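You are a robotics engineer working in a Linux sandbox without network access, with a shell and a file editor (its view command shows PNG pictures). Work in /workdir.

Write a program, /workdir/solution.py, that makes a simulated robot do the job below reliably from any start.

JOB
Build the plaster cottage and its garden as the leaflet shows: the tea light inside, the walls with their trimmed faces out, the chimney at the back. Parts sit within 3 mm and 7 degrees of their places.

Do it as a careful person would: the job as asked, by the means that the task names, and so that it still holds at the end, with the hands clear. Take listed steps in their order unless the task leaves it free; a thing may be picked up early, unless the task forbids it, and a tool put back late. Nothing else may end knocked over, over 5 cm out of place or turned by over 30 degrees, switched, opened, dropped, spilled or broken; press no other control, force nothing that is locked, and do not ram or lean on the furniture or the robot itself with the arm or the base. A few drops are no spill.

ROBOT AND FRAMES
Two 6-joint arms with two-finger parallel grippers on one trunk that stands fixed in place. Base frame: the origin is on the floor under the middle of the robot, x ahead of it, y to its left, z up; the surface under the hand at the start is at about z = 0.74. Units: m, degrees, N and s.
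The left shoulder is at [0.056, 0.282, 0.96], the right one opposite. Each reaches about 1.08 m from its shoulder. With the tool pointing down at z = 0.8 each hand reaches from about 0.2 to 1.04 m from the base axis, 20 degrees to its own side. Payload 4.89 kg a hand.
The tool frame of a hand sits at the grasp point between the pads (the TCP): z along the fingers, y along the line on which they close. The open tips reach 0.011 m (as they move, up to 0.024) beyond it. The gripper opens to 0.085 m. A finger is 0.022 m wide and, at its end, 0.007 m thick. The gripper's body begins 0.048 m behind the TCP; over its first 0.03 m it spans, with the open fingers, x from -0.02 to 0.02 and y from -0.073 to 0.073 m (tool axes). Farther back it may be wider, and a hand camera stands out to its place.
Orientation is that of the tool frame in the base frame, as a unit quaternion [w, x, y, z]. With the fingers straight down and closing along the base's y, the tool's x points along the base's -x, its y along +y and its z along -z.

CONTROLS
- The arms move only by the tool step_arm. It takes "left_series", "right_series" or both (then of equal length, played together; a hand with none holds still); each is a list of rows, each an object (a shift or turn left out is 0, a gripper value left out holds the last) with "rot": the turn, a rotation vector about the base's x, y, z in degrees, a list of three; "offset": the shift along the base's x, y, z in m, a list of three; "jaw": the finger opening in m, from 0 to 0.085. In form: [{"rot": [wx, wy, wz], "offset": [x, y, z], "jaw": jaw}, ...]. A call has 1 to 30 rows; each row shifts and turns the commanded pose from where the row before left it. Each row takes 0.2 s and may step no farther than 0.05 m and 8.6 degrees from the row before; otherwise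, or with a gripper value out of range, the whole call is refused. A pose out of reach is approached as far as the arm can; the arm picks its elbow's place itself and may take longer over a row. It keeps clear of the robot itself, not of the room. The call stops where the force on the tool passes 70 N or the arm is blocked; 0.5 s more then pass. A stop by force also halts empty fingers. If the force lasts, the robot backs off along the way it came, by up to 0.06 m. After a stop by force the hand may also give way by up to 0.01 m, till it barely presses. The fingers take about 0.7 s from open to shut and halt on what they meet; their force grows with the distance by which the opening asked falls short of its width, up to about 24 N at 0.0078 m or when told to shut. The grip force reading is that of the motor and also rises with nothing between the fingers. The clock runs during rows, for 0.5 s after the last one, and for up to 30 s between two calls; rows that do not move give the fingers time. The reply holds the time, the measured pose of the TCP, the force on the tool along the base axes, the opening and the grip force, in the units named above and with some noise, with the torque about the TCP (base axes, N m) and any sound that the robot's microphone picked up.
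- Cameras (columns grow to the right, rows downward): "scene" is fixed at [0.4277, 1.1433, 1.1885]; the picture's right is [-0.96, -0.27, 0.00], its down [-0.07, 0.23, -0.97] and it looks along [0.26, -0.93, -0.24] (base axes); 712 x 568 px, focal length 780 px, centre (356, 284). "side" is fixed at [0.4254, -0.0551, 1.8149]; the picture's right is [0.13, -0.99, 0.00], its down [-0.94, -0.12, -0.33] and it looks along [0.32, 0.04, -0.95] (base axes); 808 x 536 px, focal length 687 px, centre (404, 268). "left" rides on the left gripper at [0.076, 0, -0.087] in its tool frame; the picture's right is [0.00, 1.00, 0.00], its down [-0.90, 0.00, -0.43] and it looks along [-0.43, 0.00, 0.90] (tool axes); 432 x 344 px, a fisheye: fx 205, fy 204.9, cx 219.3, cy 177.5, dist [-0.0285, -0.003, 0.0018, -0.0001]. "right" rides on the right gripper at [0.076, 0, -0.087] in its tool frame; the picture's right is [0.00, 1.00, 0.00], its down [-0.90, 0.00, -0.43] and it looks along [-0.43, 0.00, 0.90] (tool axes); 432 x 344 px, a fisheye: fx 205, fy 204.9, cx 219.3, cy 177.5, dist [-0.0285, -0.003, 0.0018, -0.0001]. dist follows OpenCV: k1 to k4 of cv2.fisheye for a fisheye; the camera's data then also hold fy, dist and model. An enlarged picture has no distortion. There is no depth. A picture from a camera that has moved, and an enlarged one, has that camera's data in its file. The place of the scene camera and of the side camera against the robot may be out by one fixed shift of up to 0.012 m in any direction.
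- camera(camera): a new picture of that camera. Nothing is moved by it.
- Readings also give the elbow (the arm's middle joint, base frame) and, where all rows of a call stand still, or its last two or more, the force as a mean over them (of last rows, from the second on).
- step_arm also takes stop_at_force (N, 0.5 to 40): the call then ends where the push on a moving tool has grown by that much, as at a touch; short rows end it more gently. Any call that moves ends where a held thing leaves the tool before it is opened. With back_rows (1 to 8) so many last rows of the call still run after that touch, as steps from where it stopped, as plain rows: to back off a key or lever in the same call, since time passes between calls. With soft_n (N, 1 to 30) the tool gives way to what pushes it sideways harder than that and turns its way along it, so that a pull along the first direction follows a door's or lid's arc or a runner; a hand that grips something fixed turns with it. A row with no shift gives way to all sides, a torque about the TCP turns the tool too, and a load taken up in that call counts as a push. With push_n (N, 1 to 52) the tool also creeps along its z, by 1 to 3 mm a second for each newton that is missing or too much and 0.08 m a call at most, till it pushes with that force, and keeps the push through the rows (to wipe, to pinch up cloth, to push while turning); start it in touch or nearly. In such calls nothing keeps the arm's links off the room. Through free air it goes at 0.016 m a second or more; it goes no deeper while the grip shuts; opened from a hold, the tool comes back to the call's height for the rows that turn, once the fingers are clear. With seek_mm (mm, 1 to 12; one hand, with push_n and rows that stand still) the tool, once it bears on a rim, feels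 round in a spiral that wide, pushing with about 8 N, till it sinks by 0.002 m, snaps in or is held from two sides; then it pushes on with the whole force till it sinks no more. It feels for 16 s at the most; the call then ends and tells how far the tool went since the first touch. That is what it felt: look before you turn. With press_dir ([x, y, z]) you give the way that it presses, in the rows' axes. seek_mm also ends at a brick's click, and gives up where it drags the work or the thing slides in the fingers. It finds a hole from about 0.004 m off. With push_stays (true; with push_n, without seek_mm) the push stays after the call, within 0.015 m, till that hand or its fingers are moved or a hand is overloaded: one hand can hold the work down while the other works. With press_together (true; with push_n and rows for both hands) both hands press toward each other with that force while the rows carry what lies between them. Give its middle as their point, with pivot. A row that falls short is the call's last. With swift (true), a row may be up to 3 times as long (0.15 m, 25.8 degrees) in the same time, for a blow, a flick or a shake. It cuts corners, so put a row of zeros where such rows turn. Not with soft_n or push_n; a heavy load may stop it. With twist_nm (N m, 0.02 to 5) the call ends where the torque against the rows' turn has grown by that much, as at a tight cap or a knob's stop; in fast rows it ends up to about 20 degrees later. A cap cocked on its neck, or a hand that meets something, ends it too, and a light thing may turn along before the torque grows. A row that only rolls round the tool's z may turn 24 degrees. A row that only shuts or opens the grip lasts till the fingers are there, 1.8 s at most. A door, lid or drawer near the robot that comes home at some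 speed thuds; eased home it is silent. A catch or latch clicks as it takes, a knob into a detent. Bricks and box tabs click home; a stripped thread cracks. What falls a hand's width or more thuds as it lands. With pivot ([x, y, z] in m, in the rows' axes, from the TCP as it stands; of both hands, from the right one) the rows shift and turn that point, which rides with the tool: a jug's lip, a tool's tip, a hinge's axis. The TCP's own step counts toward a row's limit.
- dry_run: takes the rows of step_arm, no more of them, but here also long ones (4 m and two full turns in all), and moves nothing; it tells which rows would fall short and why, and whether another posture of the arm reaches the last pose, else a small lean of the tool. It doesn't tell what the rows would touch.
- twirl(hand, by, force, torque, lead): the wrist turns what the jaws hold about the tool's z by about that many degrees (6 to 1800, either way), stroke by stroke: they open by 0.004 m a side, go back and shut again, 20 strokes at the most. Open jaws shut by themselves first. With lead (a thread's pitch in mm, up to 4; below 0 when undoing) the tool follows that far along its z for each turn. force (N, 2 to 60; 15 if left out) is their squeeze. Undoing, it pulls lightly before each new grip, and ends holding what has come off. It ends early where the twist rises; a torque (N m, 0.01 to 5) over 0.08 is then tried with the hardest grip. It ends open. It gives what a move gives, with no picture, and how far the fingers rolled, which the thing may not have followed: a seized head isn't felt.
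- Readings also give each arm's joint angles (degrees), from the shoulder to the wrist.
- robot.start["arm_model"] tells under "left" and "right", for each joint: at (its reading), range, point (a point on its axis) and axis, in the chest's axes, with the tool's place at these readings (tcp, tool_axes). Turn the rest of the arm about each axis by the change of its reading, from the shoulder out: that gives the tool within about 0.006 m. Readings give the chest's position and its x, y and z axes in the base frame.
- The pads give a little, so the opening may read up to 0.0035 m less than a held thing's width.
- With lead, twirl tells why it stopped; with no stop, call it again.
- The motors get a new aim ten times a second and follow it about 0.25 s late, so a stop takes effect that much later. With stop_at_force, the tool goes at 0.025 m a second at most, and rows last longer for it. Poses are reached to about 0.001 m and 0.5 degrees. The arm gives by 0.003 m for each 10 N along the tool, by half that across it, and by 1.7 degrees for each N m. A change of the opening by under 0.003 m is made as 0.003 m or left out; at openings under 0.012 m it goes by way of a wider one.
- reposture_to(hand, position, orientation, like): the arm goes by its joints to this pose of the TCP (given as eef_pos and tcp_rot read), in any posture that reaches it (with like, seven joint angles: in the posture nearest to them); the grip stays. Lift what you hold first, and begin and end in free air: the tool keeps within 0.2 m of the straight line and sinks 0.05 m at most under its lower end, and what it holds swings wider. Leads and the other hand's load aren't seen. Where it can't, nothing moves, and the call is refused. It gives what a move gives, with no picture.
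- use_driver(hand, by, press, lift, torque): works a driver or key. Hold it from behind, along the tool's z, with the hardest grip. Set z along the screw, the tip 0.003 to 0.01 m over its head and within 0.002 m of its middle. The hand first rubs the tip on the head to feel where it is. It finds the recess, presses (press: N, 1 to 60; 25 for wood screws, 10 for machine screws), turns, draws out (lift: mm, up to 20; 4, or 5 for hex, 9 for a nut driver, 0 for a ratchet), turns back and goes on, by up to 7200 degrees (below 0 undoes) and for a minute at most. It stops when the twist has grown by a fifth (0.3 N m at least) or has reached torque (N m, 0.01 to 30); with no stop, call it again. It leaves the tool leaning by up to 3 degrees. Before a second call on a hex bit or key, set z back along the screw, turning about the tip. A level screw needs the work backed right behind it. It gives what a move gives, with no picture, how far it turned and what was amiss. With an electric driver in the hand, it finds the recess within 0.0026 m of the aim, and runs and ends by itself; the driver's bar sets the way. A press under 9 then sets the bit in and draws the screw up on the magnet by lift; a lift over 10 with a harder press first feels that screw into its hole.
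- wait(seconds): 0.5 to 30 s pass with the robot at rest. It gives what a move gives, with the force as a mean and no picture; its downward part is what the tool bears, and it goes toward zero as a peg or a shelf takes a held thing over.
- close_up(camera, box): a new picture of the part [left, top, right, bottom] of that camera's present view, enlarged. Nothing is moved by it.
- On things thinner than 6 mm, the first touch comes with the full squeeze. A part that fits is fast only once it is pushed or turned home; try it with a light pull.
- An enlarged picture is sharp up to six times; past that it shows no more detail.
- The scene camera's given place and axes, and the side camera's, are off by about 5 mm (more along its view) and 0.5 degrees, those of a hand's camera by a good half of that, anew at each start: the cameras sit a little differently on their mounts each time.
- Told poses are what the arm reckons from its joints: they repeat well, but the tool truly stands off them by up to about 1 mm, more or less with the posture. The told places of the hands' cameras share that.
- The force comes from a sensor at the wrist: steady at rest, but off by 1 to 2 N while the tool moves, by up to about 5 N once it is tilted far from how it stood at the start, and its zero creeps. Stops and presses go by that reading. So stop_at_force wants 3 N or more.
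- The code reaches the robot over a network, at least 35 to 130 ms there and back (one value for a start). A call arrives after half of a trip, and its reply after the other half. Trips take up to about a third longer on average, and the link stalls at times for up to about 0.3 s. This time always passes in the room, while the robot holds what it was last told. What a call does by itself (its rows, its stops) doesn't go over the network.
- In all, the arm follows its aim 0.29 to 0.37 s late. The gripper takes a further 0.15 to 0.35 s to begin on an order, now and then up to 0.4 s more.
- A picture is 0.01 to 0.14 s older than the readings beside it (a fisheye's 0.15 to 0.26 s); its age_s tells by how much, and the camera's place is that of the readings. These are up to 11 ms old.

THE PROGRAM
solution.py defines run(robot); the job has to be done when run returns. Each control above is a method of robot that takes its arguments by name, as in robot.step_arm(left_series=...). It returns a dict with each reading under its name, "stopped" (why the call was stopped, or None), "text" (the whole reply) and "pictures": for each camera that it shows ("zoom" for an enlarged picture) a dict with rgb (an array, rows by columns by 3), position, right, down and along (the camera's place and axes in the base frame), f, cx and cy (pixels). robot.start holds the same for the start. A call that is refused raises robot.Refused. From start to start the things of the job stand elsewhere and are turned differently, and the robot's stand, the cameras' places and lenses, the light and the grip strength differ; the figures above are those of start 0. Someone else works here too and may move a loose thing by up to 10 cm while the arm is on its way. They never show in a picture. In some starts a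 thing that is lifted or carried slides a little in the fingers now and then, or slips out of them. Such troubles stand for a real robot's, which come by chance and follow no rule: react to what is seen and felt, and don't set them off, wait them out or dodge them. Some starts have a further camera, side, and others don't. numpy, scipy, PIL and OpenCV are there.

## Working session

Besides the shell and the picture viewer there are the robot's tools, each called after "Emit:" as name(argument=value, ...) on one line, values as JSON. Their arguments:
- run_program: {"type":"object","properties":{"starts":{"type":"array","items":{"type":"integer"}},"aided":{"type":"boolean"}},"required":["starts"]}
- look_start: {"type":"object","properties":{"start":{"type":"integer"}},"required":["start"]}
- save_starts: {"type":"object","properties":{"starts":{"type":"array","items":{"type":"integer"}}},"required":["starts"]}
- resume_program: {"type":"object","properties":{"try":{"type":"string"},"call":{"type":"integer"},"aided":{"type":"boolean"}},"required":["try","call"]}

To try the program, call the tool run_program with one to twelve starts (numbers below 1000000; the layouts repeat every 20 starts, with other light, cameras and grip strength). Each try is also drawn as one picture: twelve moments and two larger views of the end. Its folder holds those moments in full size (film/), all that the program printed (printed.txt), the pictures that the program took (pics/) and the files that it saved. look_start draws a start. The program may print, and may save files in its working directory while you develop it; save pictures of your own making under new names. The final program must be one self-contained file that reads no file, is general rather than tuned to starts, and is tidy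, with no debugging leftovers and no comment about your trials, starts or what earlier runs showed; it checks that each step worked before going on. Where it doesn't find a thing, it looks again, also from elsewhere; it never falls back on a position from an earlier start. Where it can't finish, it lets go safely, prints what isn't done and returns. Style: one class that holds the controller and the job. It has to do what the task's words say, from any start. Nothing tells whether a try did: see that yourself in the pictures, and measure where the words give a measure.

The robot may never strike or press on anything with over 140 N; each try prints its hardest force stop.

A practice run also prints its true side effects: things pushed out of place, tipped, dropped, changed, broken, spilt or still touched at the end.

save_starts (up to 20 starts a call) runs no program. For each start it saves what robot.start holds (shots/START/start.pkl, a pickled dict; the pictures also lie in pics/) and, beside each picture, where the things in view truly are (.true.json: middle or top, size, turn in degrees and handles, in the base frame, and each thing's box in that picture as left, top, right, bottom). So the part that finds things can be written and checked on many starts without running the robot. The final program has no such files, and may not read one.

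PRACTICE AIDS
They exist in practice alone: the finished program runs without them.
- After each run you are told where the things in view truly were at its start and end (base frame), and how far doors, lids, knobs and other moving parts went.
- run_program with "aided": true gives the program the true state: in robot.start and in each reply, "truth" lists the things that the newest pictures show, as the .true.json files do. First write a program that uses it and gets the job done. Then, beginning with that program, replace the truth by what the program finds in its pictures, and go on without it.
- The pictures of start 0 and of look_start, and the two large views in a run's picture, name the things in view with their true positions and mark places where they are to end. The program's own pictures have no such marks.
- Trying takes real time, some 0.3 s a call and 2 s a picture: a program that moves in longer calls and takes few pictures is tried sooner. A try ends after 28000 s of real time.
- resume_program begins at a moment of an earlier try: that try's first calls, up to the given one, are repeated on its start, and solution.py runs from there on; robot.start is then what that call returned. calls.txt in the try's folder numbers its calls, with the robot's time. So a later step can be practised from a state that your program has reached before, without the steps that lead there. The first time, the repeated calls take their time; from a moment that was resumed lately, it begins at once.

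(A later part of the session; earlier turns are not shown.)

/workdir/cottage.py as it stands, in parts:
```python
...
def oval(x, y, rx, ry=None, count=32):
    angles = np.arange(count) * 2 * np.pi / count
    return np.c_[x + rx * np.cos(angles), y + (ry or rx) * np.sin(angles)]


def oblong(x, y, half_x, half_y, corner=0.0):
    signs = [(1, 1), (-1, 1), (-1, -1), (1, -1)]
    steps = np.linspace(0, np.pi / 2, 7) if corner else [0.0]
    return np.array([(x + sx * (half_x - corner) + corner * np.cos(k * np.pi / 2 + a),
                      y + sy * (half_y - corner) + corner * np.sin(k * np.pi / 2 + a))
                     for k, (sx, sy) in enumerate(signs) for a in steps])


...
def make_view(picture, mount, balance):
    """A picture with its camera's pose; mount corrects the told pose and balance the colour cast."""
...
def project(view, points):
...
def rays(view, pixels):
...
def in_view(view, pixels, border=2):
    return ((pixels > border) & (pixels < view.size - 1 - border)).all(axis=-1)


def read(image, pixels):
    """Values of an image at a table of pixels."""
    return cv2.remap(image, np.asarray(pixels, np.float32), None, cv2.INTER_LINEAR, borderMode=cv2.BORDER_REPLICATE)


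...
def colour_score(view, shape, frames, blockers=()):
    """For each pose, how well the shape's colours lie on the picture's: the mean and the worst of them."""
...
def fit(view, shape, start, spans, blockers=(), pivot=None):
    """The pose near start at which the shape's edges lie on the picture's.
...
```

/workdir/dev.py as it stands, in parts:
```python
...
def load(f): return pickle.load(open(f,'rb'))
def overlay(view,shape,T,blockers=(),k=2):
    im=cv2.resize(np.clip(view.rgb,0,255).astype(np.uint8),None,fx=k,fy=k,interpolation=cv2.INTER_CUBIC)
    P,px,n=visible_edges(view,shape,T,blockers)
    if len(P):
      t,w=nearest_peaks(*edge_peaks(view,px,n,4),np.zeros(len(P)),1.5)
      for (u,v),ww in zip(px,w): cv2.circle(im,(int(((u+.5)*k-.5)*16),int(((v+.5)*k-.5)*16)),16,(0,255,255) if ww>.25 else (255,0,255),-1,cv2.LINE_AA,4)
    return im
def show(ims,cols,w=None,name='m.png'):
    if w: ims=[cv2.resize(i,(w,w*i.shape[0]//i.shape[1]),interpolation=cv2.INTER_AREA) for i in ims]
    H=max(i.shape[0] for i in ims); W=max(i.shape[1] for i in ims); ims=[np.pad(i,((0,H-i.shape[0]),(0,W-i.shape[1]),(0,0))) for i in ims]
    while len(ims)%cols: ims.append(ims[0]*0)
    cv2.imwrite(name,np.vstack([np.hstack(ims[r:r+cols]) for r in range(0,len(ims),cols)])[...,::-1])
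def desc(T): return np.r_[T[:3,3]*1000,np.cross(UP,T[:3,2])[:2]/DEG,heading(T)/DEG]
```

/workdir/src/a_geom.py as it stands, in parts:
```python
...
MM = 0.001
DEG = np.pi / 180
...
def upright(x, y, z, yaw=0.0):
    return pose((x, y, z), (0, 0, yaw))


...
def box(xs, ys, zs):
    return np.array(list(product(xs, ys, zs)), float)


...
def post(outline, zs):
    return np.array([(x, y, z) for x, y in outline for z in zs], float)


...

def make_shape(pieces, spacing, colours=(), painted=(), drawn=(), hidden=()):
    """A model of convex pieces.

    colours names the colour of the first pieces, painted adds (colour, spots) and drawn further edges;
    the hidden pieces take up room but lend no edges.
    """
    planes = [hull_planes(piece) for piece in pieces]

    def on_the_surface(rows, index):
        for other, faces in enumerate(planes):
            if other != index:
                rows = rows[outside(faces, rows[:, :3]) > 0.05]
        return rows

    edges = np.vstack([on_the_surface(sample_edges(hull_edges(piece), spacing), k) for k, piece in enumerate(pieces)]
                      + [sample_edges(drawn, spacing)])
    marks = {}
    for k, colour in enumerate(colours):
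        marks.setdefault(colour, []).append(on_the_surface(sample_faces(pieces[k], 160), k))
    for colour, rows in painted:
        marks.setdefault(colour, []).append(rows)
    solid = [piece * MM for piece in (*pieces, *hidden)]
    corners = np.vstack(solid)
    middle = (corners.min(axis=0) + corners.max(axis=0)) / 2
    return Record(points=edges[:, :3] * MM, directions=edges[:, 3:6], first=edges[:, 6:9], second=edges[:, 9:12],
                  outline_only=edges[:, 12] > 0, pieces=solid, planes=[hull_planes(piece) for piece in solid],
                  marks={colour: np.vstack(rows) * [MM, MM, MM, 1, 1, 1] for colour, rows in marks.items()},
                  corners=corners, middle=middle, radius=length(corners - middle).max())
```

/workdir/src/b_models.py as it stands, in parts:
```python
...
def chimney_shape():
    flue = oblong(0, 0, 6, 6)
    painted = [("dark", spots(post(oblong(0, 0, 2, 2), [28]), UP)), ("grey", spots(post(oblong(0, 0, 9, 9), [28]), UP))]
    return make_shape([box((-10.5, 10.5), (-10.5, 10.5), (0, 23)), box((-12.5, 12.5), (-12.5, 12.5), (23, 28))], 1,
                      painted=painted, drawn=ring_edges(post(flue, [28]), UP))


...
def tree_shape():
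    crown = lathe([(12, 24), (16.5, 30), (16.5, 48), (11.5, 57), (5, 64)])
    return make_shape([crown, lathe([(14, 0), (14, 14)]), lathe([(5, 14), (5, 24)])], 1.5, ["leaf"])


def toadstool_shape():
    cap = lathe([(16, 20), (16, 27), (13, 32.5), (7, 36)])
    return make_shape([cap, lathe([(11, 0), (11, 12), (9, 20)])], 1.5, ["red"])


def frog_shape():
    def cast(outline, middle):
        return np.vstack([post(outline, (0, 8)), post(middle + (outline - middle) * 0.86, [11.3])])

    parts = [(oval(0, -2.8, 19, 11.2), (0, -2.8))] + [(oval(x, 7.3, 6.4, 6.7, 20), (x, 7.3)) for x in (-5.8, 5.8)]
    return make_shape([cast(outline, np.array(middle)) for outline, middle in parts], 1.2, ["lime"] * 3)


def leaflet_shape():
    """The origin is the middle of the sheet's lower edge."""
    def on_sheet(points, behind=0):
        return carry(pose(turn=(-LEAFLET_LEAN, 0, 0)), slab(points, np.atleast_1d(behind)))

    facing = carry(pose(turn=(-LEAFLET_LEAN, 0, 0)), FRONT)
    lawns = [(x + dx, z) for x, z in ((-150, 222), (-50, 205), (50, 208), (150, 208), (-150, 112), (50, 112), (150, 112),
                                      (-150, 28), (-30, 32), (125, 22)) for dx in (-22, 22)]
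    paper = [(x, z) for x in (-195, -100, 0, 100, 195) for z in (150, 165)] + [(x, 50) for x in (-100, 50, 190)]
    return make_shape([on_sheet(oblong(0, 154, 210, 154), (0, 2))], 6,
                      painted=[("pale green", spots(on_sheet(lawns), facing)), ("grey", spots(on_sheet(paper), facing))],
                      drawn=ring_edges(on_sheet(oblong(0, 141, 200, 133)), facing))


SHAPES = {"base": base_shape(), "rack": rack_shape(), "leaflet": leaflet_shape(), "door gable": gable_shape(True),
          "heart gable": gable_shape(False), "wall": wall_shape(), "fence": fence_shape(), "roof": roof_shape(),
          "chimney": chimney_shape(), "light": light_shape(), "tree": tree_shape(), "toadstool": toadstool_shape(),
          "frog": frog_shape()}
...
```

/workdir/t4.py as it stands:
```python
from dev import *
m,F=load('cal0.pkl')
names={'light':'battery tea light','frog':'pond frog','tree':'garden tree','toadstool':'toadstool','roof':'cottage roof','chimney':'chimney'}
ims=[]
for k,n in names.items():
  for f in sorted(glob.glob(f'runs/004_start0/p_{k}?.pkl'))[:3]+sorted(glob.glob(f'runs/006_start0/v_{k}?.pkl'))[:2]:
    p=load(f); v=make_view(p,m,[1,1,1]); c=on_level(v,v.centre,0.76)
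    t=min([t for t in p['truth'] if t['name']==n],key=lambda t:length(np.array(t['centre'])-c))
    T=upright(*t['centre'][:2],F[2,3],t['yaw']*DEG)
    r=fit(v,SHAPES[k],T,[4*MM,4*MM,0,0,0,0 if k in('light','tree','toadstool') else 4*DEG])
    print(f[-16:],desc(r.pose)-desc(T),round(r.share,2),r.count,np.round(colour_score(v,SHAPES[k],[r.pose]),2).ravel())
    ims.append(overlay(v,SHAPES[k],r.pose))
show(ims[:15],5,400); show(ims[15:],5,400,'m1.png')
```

View /workdir/m.png

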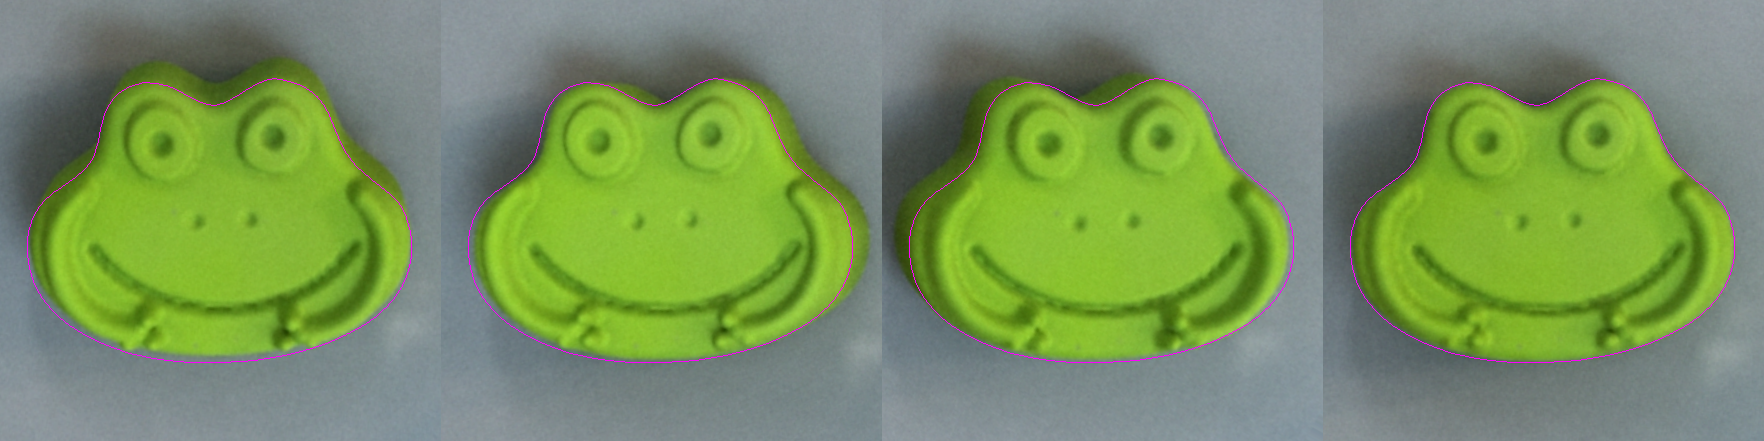

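View /workdir/m1.png

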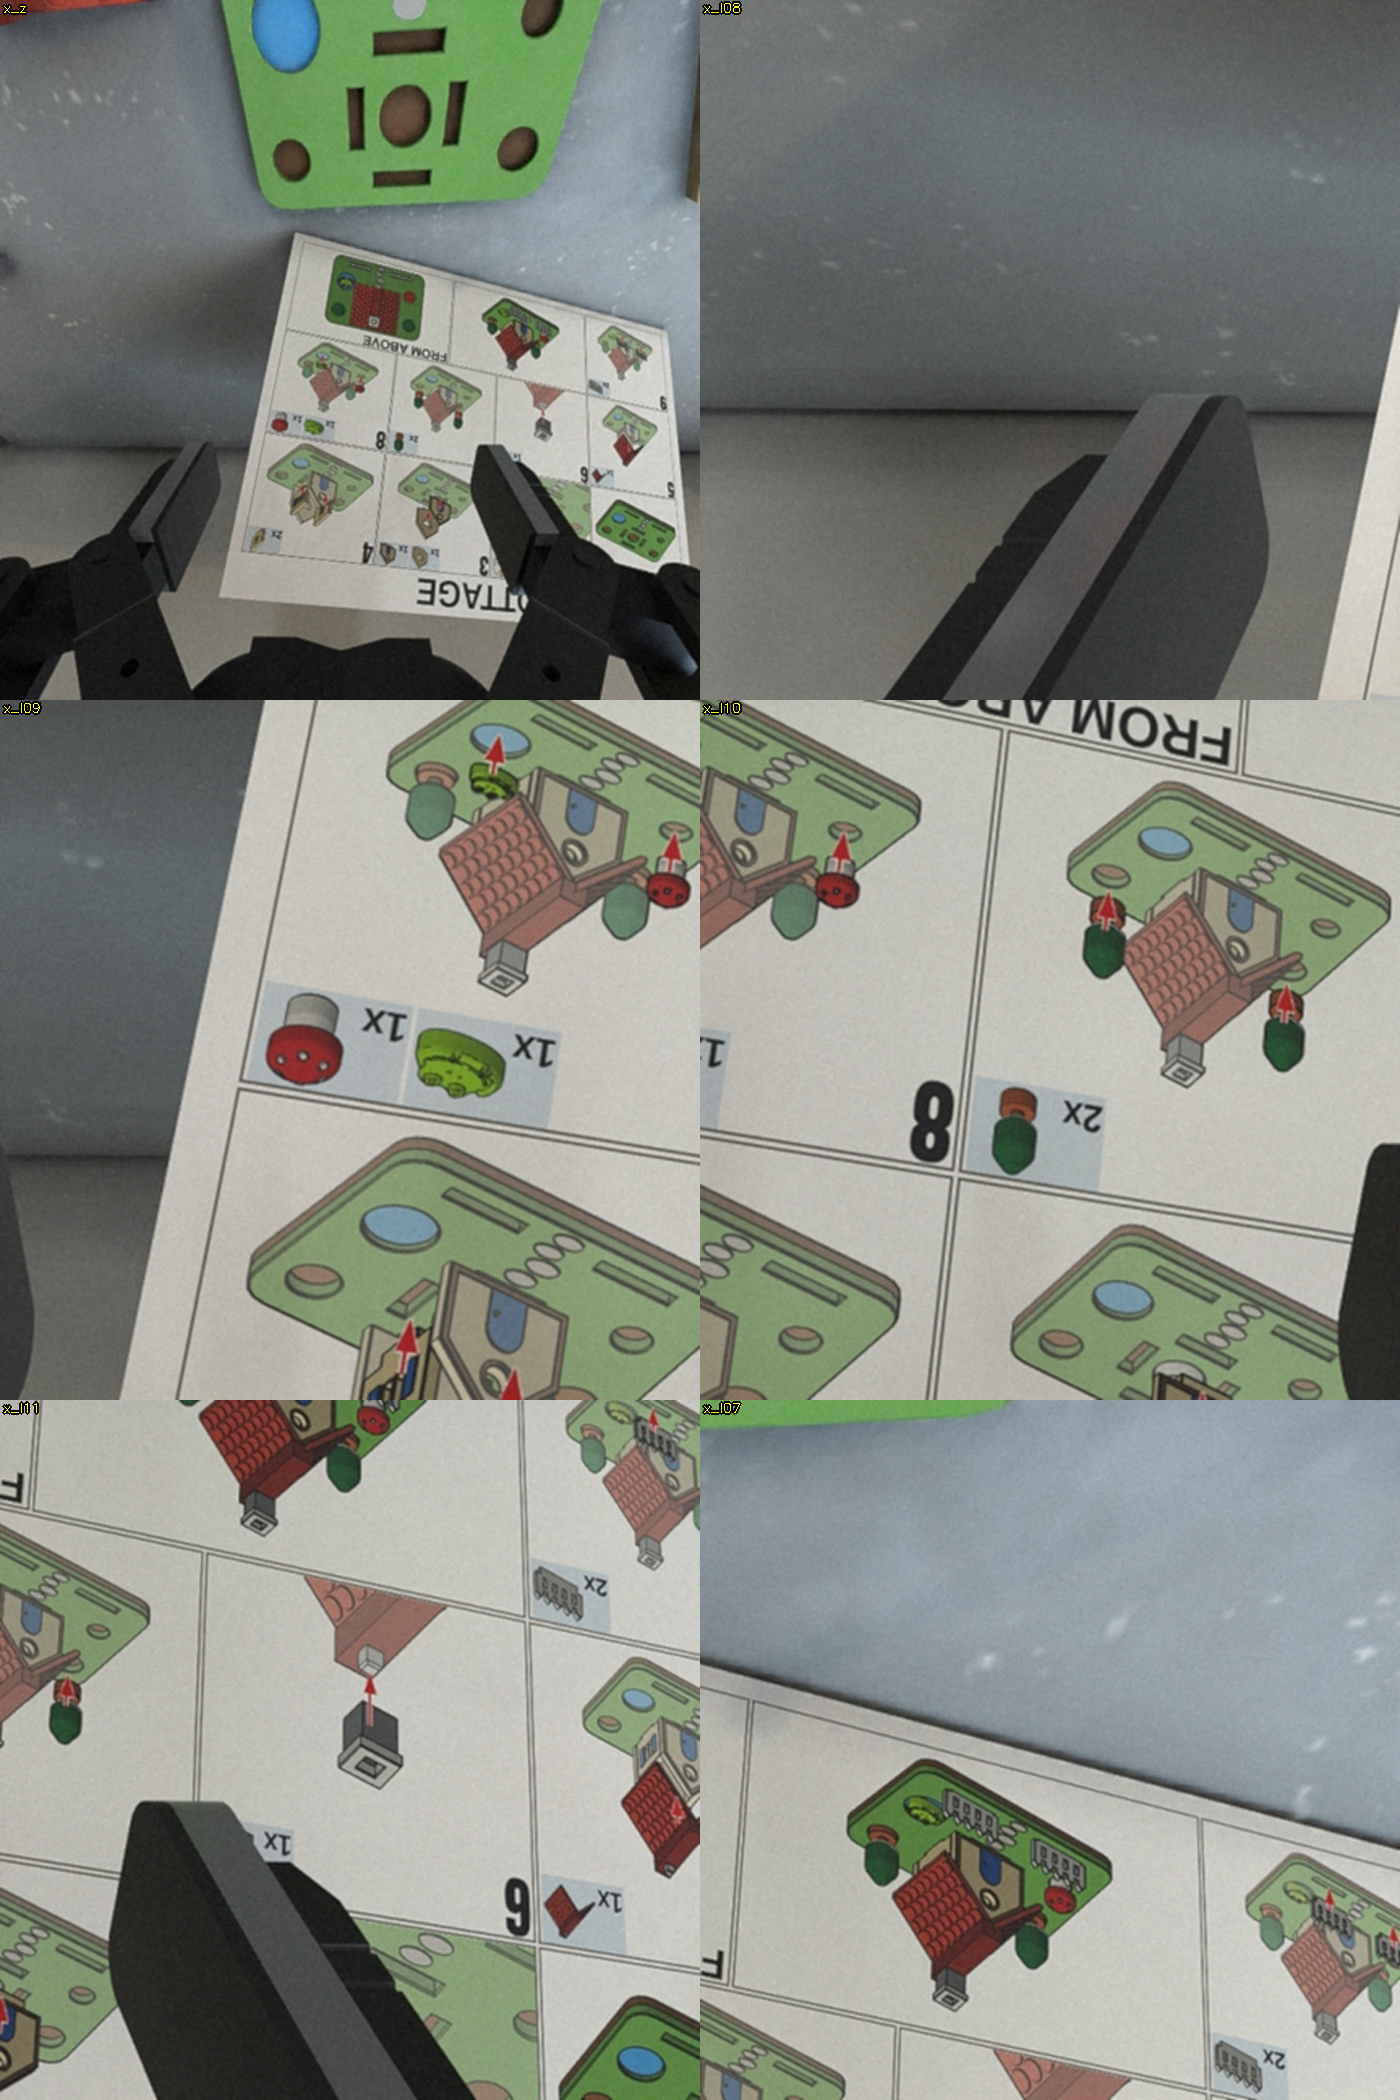

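```bash
cd /workdir && cat > t6.py <<'E'
from dev import *
z=load('runs/003_start0/x_z.pkl'); vz=make_view(z,np.eye(4),[1,1,1])
d=rays(vz,np.array([348,292])*432/700)
ims=[]
for i in range(12):
    v=make_view(load(f'runs/003_start0/x_l{i:02d}.pkl'),np.eye(4),[1,1,1]); px=project(v,v.camera[:3,3]+d)
    if in_view(v,px,20):
        print(i,px,v.focal); x,y=px.astype(int); ims.append(cv2.resize(v.rgb[max(0,y-45):y+45,max(0,x-45):x+45].astype(np.uint8)[::-1,::-1],(810,810),interpolation=cv2.INTER_CUBIC)); ims.append(cv2.resize(v.rgb.astype(np.uint8)[::-1,::-1],(810,810)))
show(ims,2)
E
python3 t6.py
```

```text
5 [380.66 181.15] [1004.1 1004.1]
6 [ 53.33 181.69] [999.6 999.6]
```

View /workdir/m.png

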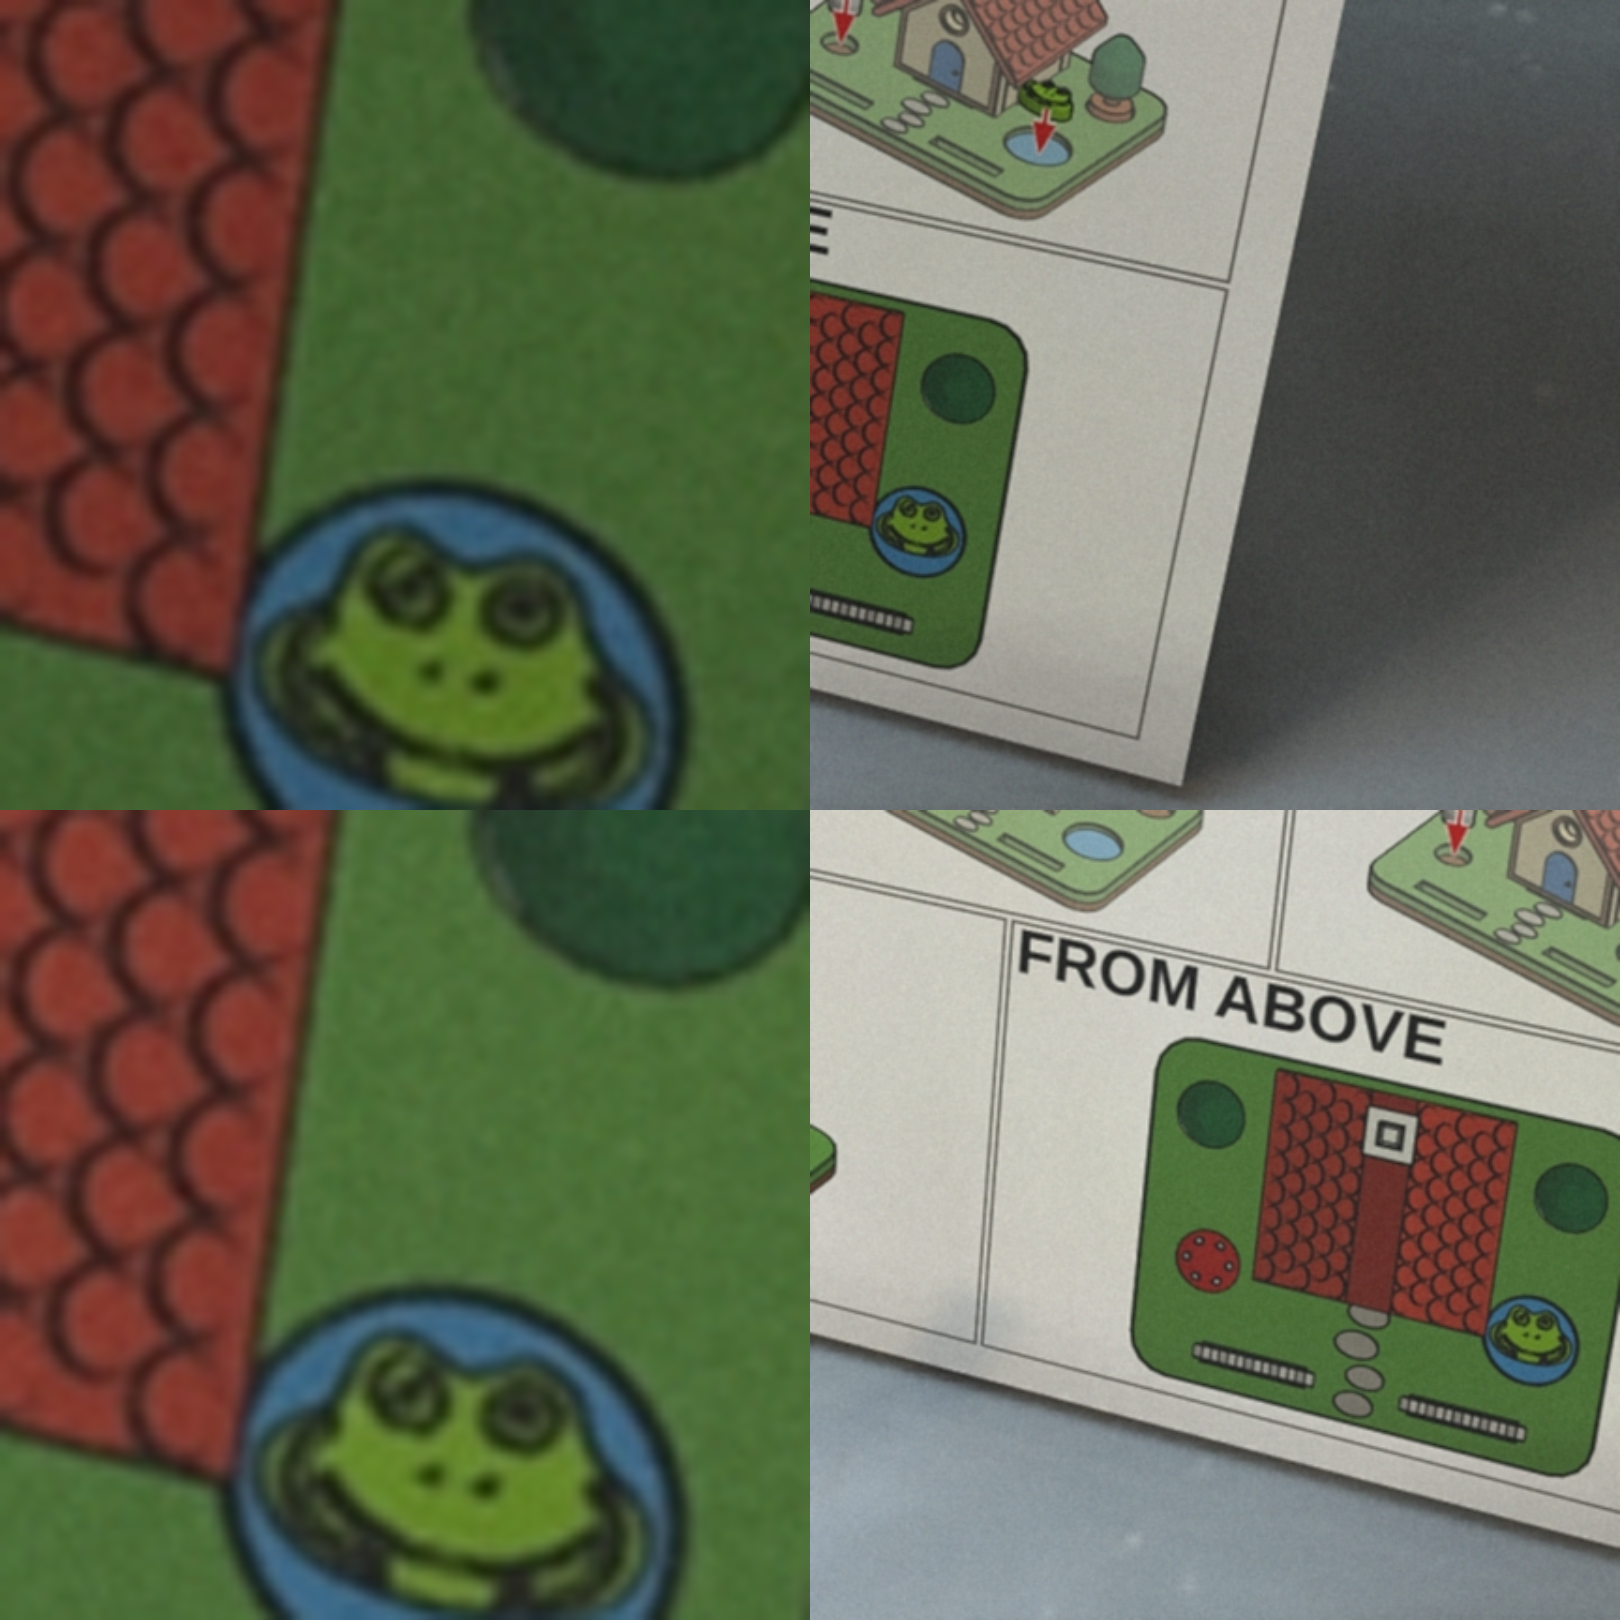

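```bash
cd /workdir && cat > t6.py <<'E'
from dev import *
a=make_view(load('runs/003_start0/x_l05.pkl'),np.eye(4),[1,1,1]); b=make_view(load('runs/003_start0/x_l06.pkl'),np.eye(4),[1,1,1])
# mosaic in b's pixel frame
U,Vv=np.meshgrid(np.arange(-60,300,.25),np.arange(20,340,.25)); px=np.dstack([U,Vv]); pa=project(a,a.camera[:3,3]+rays(b,px))
im=np.where((U>3)[...,None],cv2.remap(b.rgb,px.astype(np.float32),None,cv2.INTER_CUBIC),cv2.remap(a.rgb,pa.astype(np.float32),None,cv2.INTER_CUBIC))
def P(x,y): return ((np.array([432-(x-810)*432/810,432-(y-810)*432/810])-0.5)-[-60,20])*4
src=np.array([P(1211,1114),P(1571,1198),P(1208,1261),P(1532,1341),P(1352,1404),P(1365,1378),P(1356,1345)])
dst=np.array([(-86,52),(86,52),(-80,-22),(78,-22),(-1,-77),(3,-62),(-3,-46)],float)
k=6; toimg=lambda q:np.c_[(q[:,0]+125)*k,(95-q[:,1])*k]
H,_=cv2.findHomography(src,toimg(dst)); print(cv2.perspectiveTransform(src[None],H)[0]-toimg(dst))
out=cv2.warpPerspective(np.clip(im*1.3,0,255).astype(np.uint8),H,(250*k,190*k))
def dr(q): cv2.polylines(out,[(toimg(q)*16).astype(np.int32)],True,(255,255,0),1,cv2.LINE_AA,4)
dr(oblong(0,0,115,88,20));dr(oval(78,-22,22));dr(oval(78,-22,19.2,11.3));dr(oval(78-5.9,-22+10.6,6.2));dr(oval(78+5.9,-22+10.6,6.2));dr(oblong(0,28,57,54));dr(oblong(0,62,12.5,12.5))
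for s in(1,-1): dr(oblong(52*s,-70,30.5,4)); dr(oval(86*s,52,16.5))
dr(oval(-80,-22,16))
show([out],1)
E
python3 t6.py
```

```text
[[-0.37 -1.1 ]
 [-1.01  0.64]
 [ 1.42  1.35]
 [ 2.02 -0.46]
 [-2.3  -0.25]
 [ 1.18 -1.01]
 [-0.94  0.82]]
```

View /workdir/m.png

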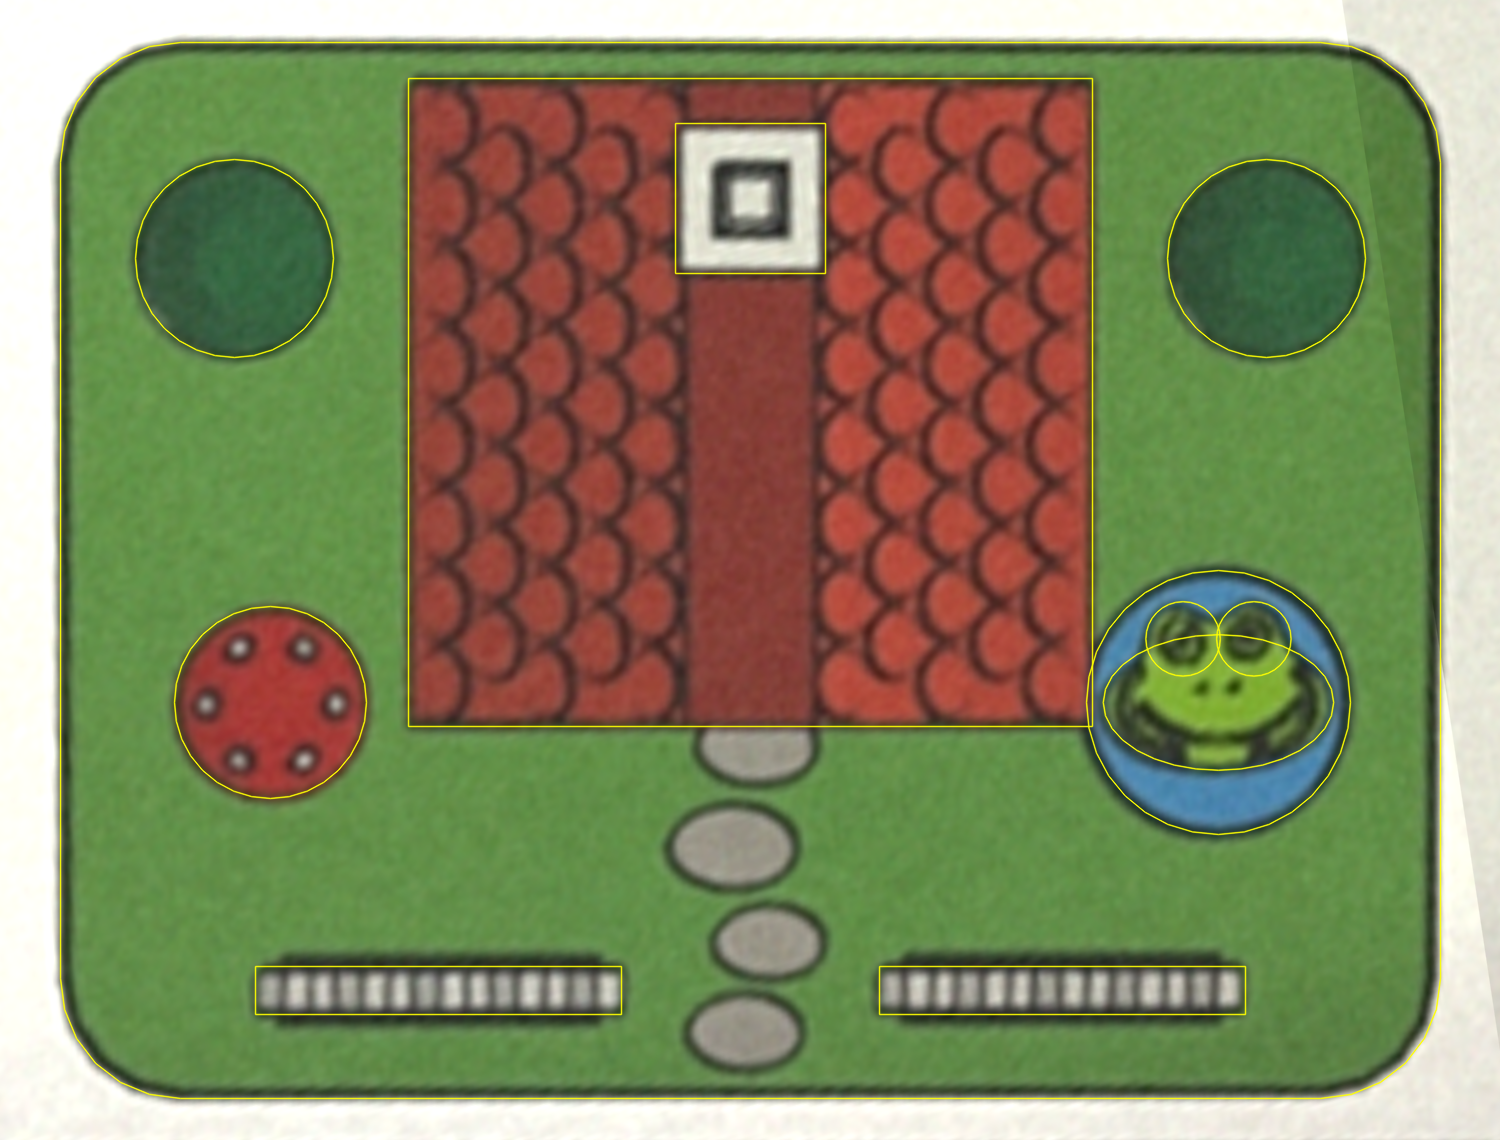

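```bash
cd /workdir && python3 - <<'E'
s=open('src/b_models.py').read()
a=s.index('def frog_shape'); b=s.index('def leaflet_shape')
s=s[:a]+'''def frog_shape():
    outlines = [oval(0, 0, 19.2, 11.3), oval(-5.9, 10.6, 6.2, count=20), oval(5.9, 10.6, 6.2, count=20)]
    return make_shape([post(outline, (0.3, 8.5)) for outline in outlines], 1.2, ["lime"] * 3, rounded=True,
                      hidden=[post(oval(0, 2, 16, 12, 8), (8, 12))])


'''+s[b:]
s=s.replace('1.5, ["leaf"])','1.5, ["leaf"], rounded=True)').replace('(16, 27), (13, 32.5)','(16, 27.5), (13, 33)').replace('(9, 20)])], 1.5, ["red"])','(9, 20)])], 1.5, ["red"], rounded=True)')
s=s.replace('flue = oblong(0, 0, 6, 6)','flue = oblong(0, 0, 5.7, 5.7)').replace('(0, 23)), box((-12.5, 12.5), (-12.5, 12.5), (23, 28))','(0.5, 22)), box((-12.4, 12.4), (-12.4, 12.4), (22, 27.7))')
open('src/b_models.py','w').write(s)
s=open('src/a_geom.py').read()
s=s.replace('drawn=(), hidden=()):','drawn=(), hidden=(), rounded=False):').replace("the hidden pieces take up room but lend no edges.","the hidden pieces take up room but lend no edges, and a rounded thing shows only its outline.").replace("outline_only=edges[:, 12] > 0,","outline_only=(edges[:, 12] > 0) | rounded,")
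open('src/a_geom.py','w').write(s)
E
sed -i "s#+sorted(glob.glob(f'runs/006_start0/v_{k}?.pkl'))\[:2\]##; s#\[:3\]:#:#" t4.py; python3 t4.py | grep -v roof; cat > t7.py <<'E'
from dev import *
I=np.eye(4)
nm={'door gable':'door gable','heart gable':'heart gable','window wall':'wall','picket fence':'fence','panel rack':'rack'}
ims=[]
for f in ['r0','r1','r3','s_door','s_heart','s_window','s_picket','t_door0','t_picket1']:
    p=load(f'runs/004_start0/{f}.pkl'); v=make_view(p,I,[1,1,1])
    th=[(nm[t['name']],upright(*t['centre'][:2],t['foot_top_z'][0],t['yaw']*DEG)) for t in p['truth'] if t['name'] in nm]
    im=None
    for i,(k,T) in enumerate(th):
        bl=[(T2,SHAPES[k2].planes,0.5*MM if k2!='rack' else 0) for j,(k2,T2) in enumerate(th) if j!=i]
        r=fit(v,SHAPES[k],T,[5*MM,5*MM,3*MM,0,0,3*DEG],bl)
        if r.count<40: continue
        print(f,k,desc(r.pose)-desc(T),round(r.share,2),r.count,np.round(colour_score(v,SHAPES[k],[r.pose],bl),2).ravel())
        o=overlay(v,SHAPES[k],r.pose,bl); base=cv2.resize(np.clip(v.rgb,0,255).astype(np.uint8),None,fx=2,fy=2,interpolation=cv2.INTER_CUBIC)
        im=o if im is None else np.where((o!=base).any(2)[...,None],o,im)
    ims.append(im[::-1,::-1])
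show(ims,3,660)
E
python3 t7.py
```

```text
rt0/p_light0.pkl [-0.52  0.54  0.    0.    0.    0.  ] 0.82 180 [0.95 0.92]
rt0/p_light1.pkl [-0.35  0.77  0.    0.    0.    0.  ] 0.86 166 [0.91 0.88]
rt0/p_light2.pkl [-0.47  0.44  0.    0.    0.    0.  ] 0.78 180 [0.91 0.88]
rt0/p_light3.pkl [-0.65  0.66  0.    0.    0.    0.  ] 0.8 128 [0.93 0.91]
art0/p_frog0.pkl [2.35 0.64 0.   0.   0.   2.03] 0.68 118 [0.99 0.99]
art0/p_frog1.pkl [2.33 0.52 0.   0.   0.   2.09] 0.79 106 [0.99 0.99]
art0/p_frog2.pkl [2.43 0.41 0.   0.   0.   2.5 ] 0.76 100 [0.95 0.95]
art0/p_frog3.pkl [2.51 0.67 0.   0.   0.   1.59] 0.84 92 [0.98 0.98]
art0/p_tree0.pkl [-1.05 -0.05  0.    0.    0.    0.  ] 0.99 113 [0.97 0.97]
art0/p_tree1.pkl [-1.1   0.26  0.    0.    0.    0.  ] 0.98 113 [0.98 0.98]
art0/p_tree2.pkl [-0.8   0.22  0.    0.    0.    0.  ] 0.99 113 [1. 1.]
art0/p_tree3.pkl [-1.1  0.2  0.   0.   0.   0. ] 1.0 64 [0.98 0.98]
p_toadstool0.pkl [-0.65  0.34  0.    0.    0.    0.  ] 0.97 74 [0.88 0.88]
p_toadstool1.pkl [-0.83  0.29  0.    0.    0.    0.  ] 0.91 74 [0.87 0.87]
p_toadstool2.pkl [-0.58  0.52  0.    0.    0.    0.  ] 0.89 74 [0.86 0.86]
p_toadstool3.pkl [-0.89  0.63  0.    0.    0.    0.  ] 1.0 64 [0.86 0.86]
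0/p_chimney0.pkl [-1.25 -0.36  0.    0.    0.   -0.03] 0.77 296 [0.99 0.99]
0/p_chimney1.pkl [-1.04  0.18  0.    0.    0.   -0.27] 0.85 276 [0.99 0.99]
0/p_chimney2.pkl [-1.23 -0.12  0.    0.    0.   -0.2 ] 0.77 296 [0.99 0.99]
r0 door gable [-2.9  -1.06  4.6   0.    0.   -0.42] 0.91 480 [0.95 0.95]
r0 heart gable [-1.61 -2.25  4.73  0.    0.   -0.33] 0.93 480 [0.85 0.85]
r0 wall [-4.19 -2.39  7.18  0.    0.   -0.34] 0.86 328 [1. 1.]
r0 fence [-3.23 -5.12  1.92  0.    0.   -0.82] 0.76 283 [0.96 0.96]
r0 wall [-2.83 -2.75  6.22  0.    0.   -0.48] 0.81 325 [1. 1.]
r0 fence [-3.75 -3.5   5.77  0.    0.   -0.11] 0.81 291 [0.95 0.95]
r0 rack [-4.14 -4.47  0.52  0.    0.   -0.34] 0.67 174 [0.91 0.91]
r1 door gable [-3.03  4.38  5.47  0.    0.   -0.3 ] 0.93 432 [1. 1.]
r1 heart gable [ 0.46  1.87  1.27  0.    0.   -0.83] 0.89 476 [0.4 0.4]
r1 wall [-2.92  2.11  0.29  0.    0.   -0.49] 0.9 104 [0.5 0.5]
r1 fence [ 2.96  3.73 -0.31  0.    0.   -0.53] 0.31 308 [0.4 0.4]
r1 wall [-1.98  2.32  0.26  0.    0.   -0.35] 0.91 175 [0.5 0.5]
r1 fence [-3.12  1.29  2.06  0.    0.   -0.16] 0.65 472 [1. 1.]
r1 rack [-4.23 -1.51 -2.65  0.    0.   -0.3 ] 0.64 181 [0.99 0.99]
r3 door gable [-0.26 -2.75  5.18  0.    0.   -0.48] 0.92 480 [0.94 0.94]
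r3 heart gable [ 1.21 -3.72  5.06  0.    0.   -0.29] 0.93 440 [0.92 0.92]
r3 wall [-1.2  -2.83  3.86  0.    0.   -0.28] 0.81 325 [0.95 0.95]
r3 fence [-1.98 -2.74  5.29  0.    0.   -0.43] 0.87 378 [0.99 0.99]
r3 wall [ 0.39 -2.49  0.94  0.    0.   -0.46] 0.88 157 [0.98 0.98]
r3 fence [-2.62 -0.88  4.54  0.    0.   -0.3 ] 0.79 261 [0.87 0.87]
r3 rack [-3.74 -1.72  1.67  0.    0.   -0.46] 0.66 180 [0.99 0.99]
s_door door gable [-3.31 -2.83  6.58  0.    0.   -0.43] 0.93 442 [0.94 0.94]
s_door wall [-4.32 -0.38 -0.12  0.    0.   -0.39] 0.94 49 [0.5 0.5]
s_heart heart gable [-2.87 -2.25  6.75  0.    0.   -0.4 ] 0.94 442 [0.99 0.99]
s_heart wall [-1.58 -3.92 -0.02  0.    0.   -0.4 ] 0.96 48 [0.5 0.5]
s_window door gable [-0.07 -0.85 -0.42  0.    0.    3.72] 0.74 56 [0.5 0.5]
s_window heart gable [ 2.88  2.25 -2.47  0.    0.   -0.27] 0.65 161 [0.99 0.99]
s_window wall [-3.7  -2.46  8.63  0.    0.   -0.48] 0.82 316 [1. 1.]
s_window fence [-2.86 -2.19  2.16  0.    0.   -0.44] 0.75 93 [1. 1.]
s_window rack [-2.63 -3.25 -1.01  0.    0.   -0.37] 0.6 58 [0.83 0.83]
s_picket wall [ 2.73  5.82 -3.89  0.    0.   -0.76] 0.52 118 [0.64 0.64]
s_picket fence [-3.55 -2.31  6.71  0.    0.   -0.62] 0.73 455 [1. 1.]
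s_picket rack [-3.13  0.25  0.02  0.    0.   -0.46] 0.85 126 [0.65 0.65]
t_door0 door gable [-4.46 -2.52  0.74  0.    0.    0.63] 0.11 281 [0.5 0.5]
t_picket1 fence [-1.7   0.02 -0.17  0.    0.    1.2 ] 0.27 419 [1. 1.]
```

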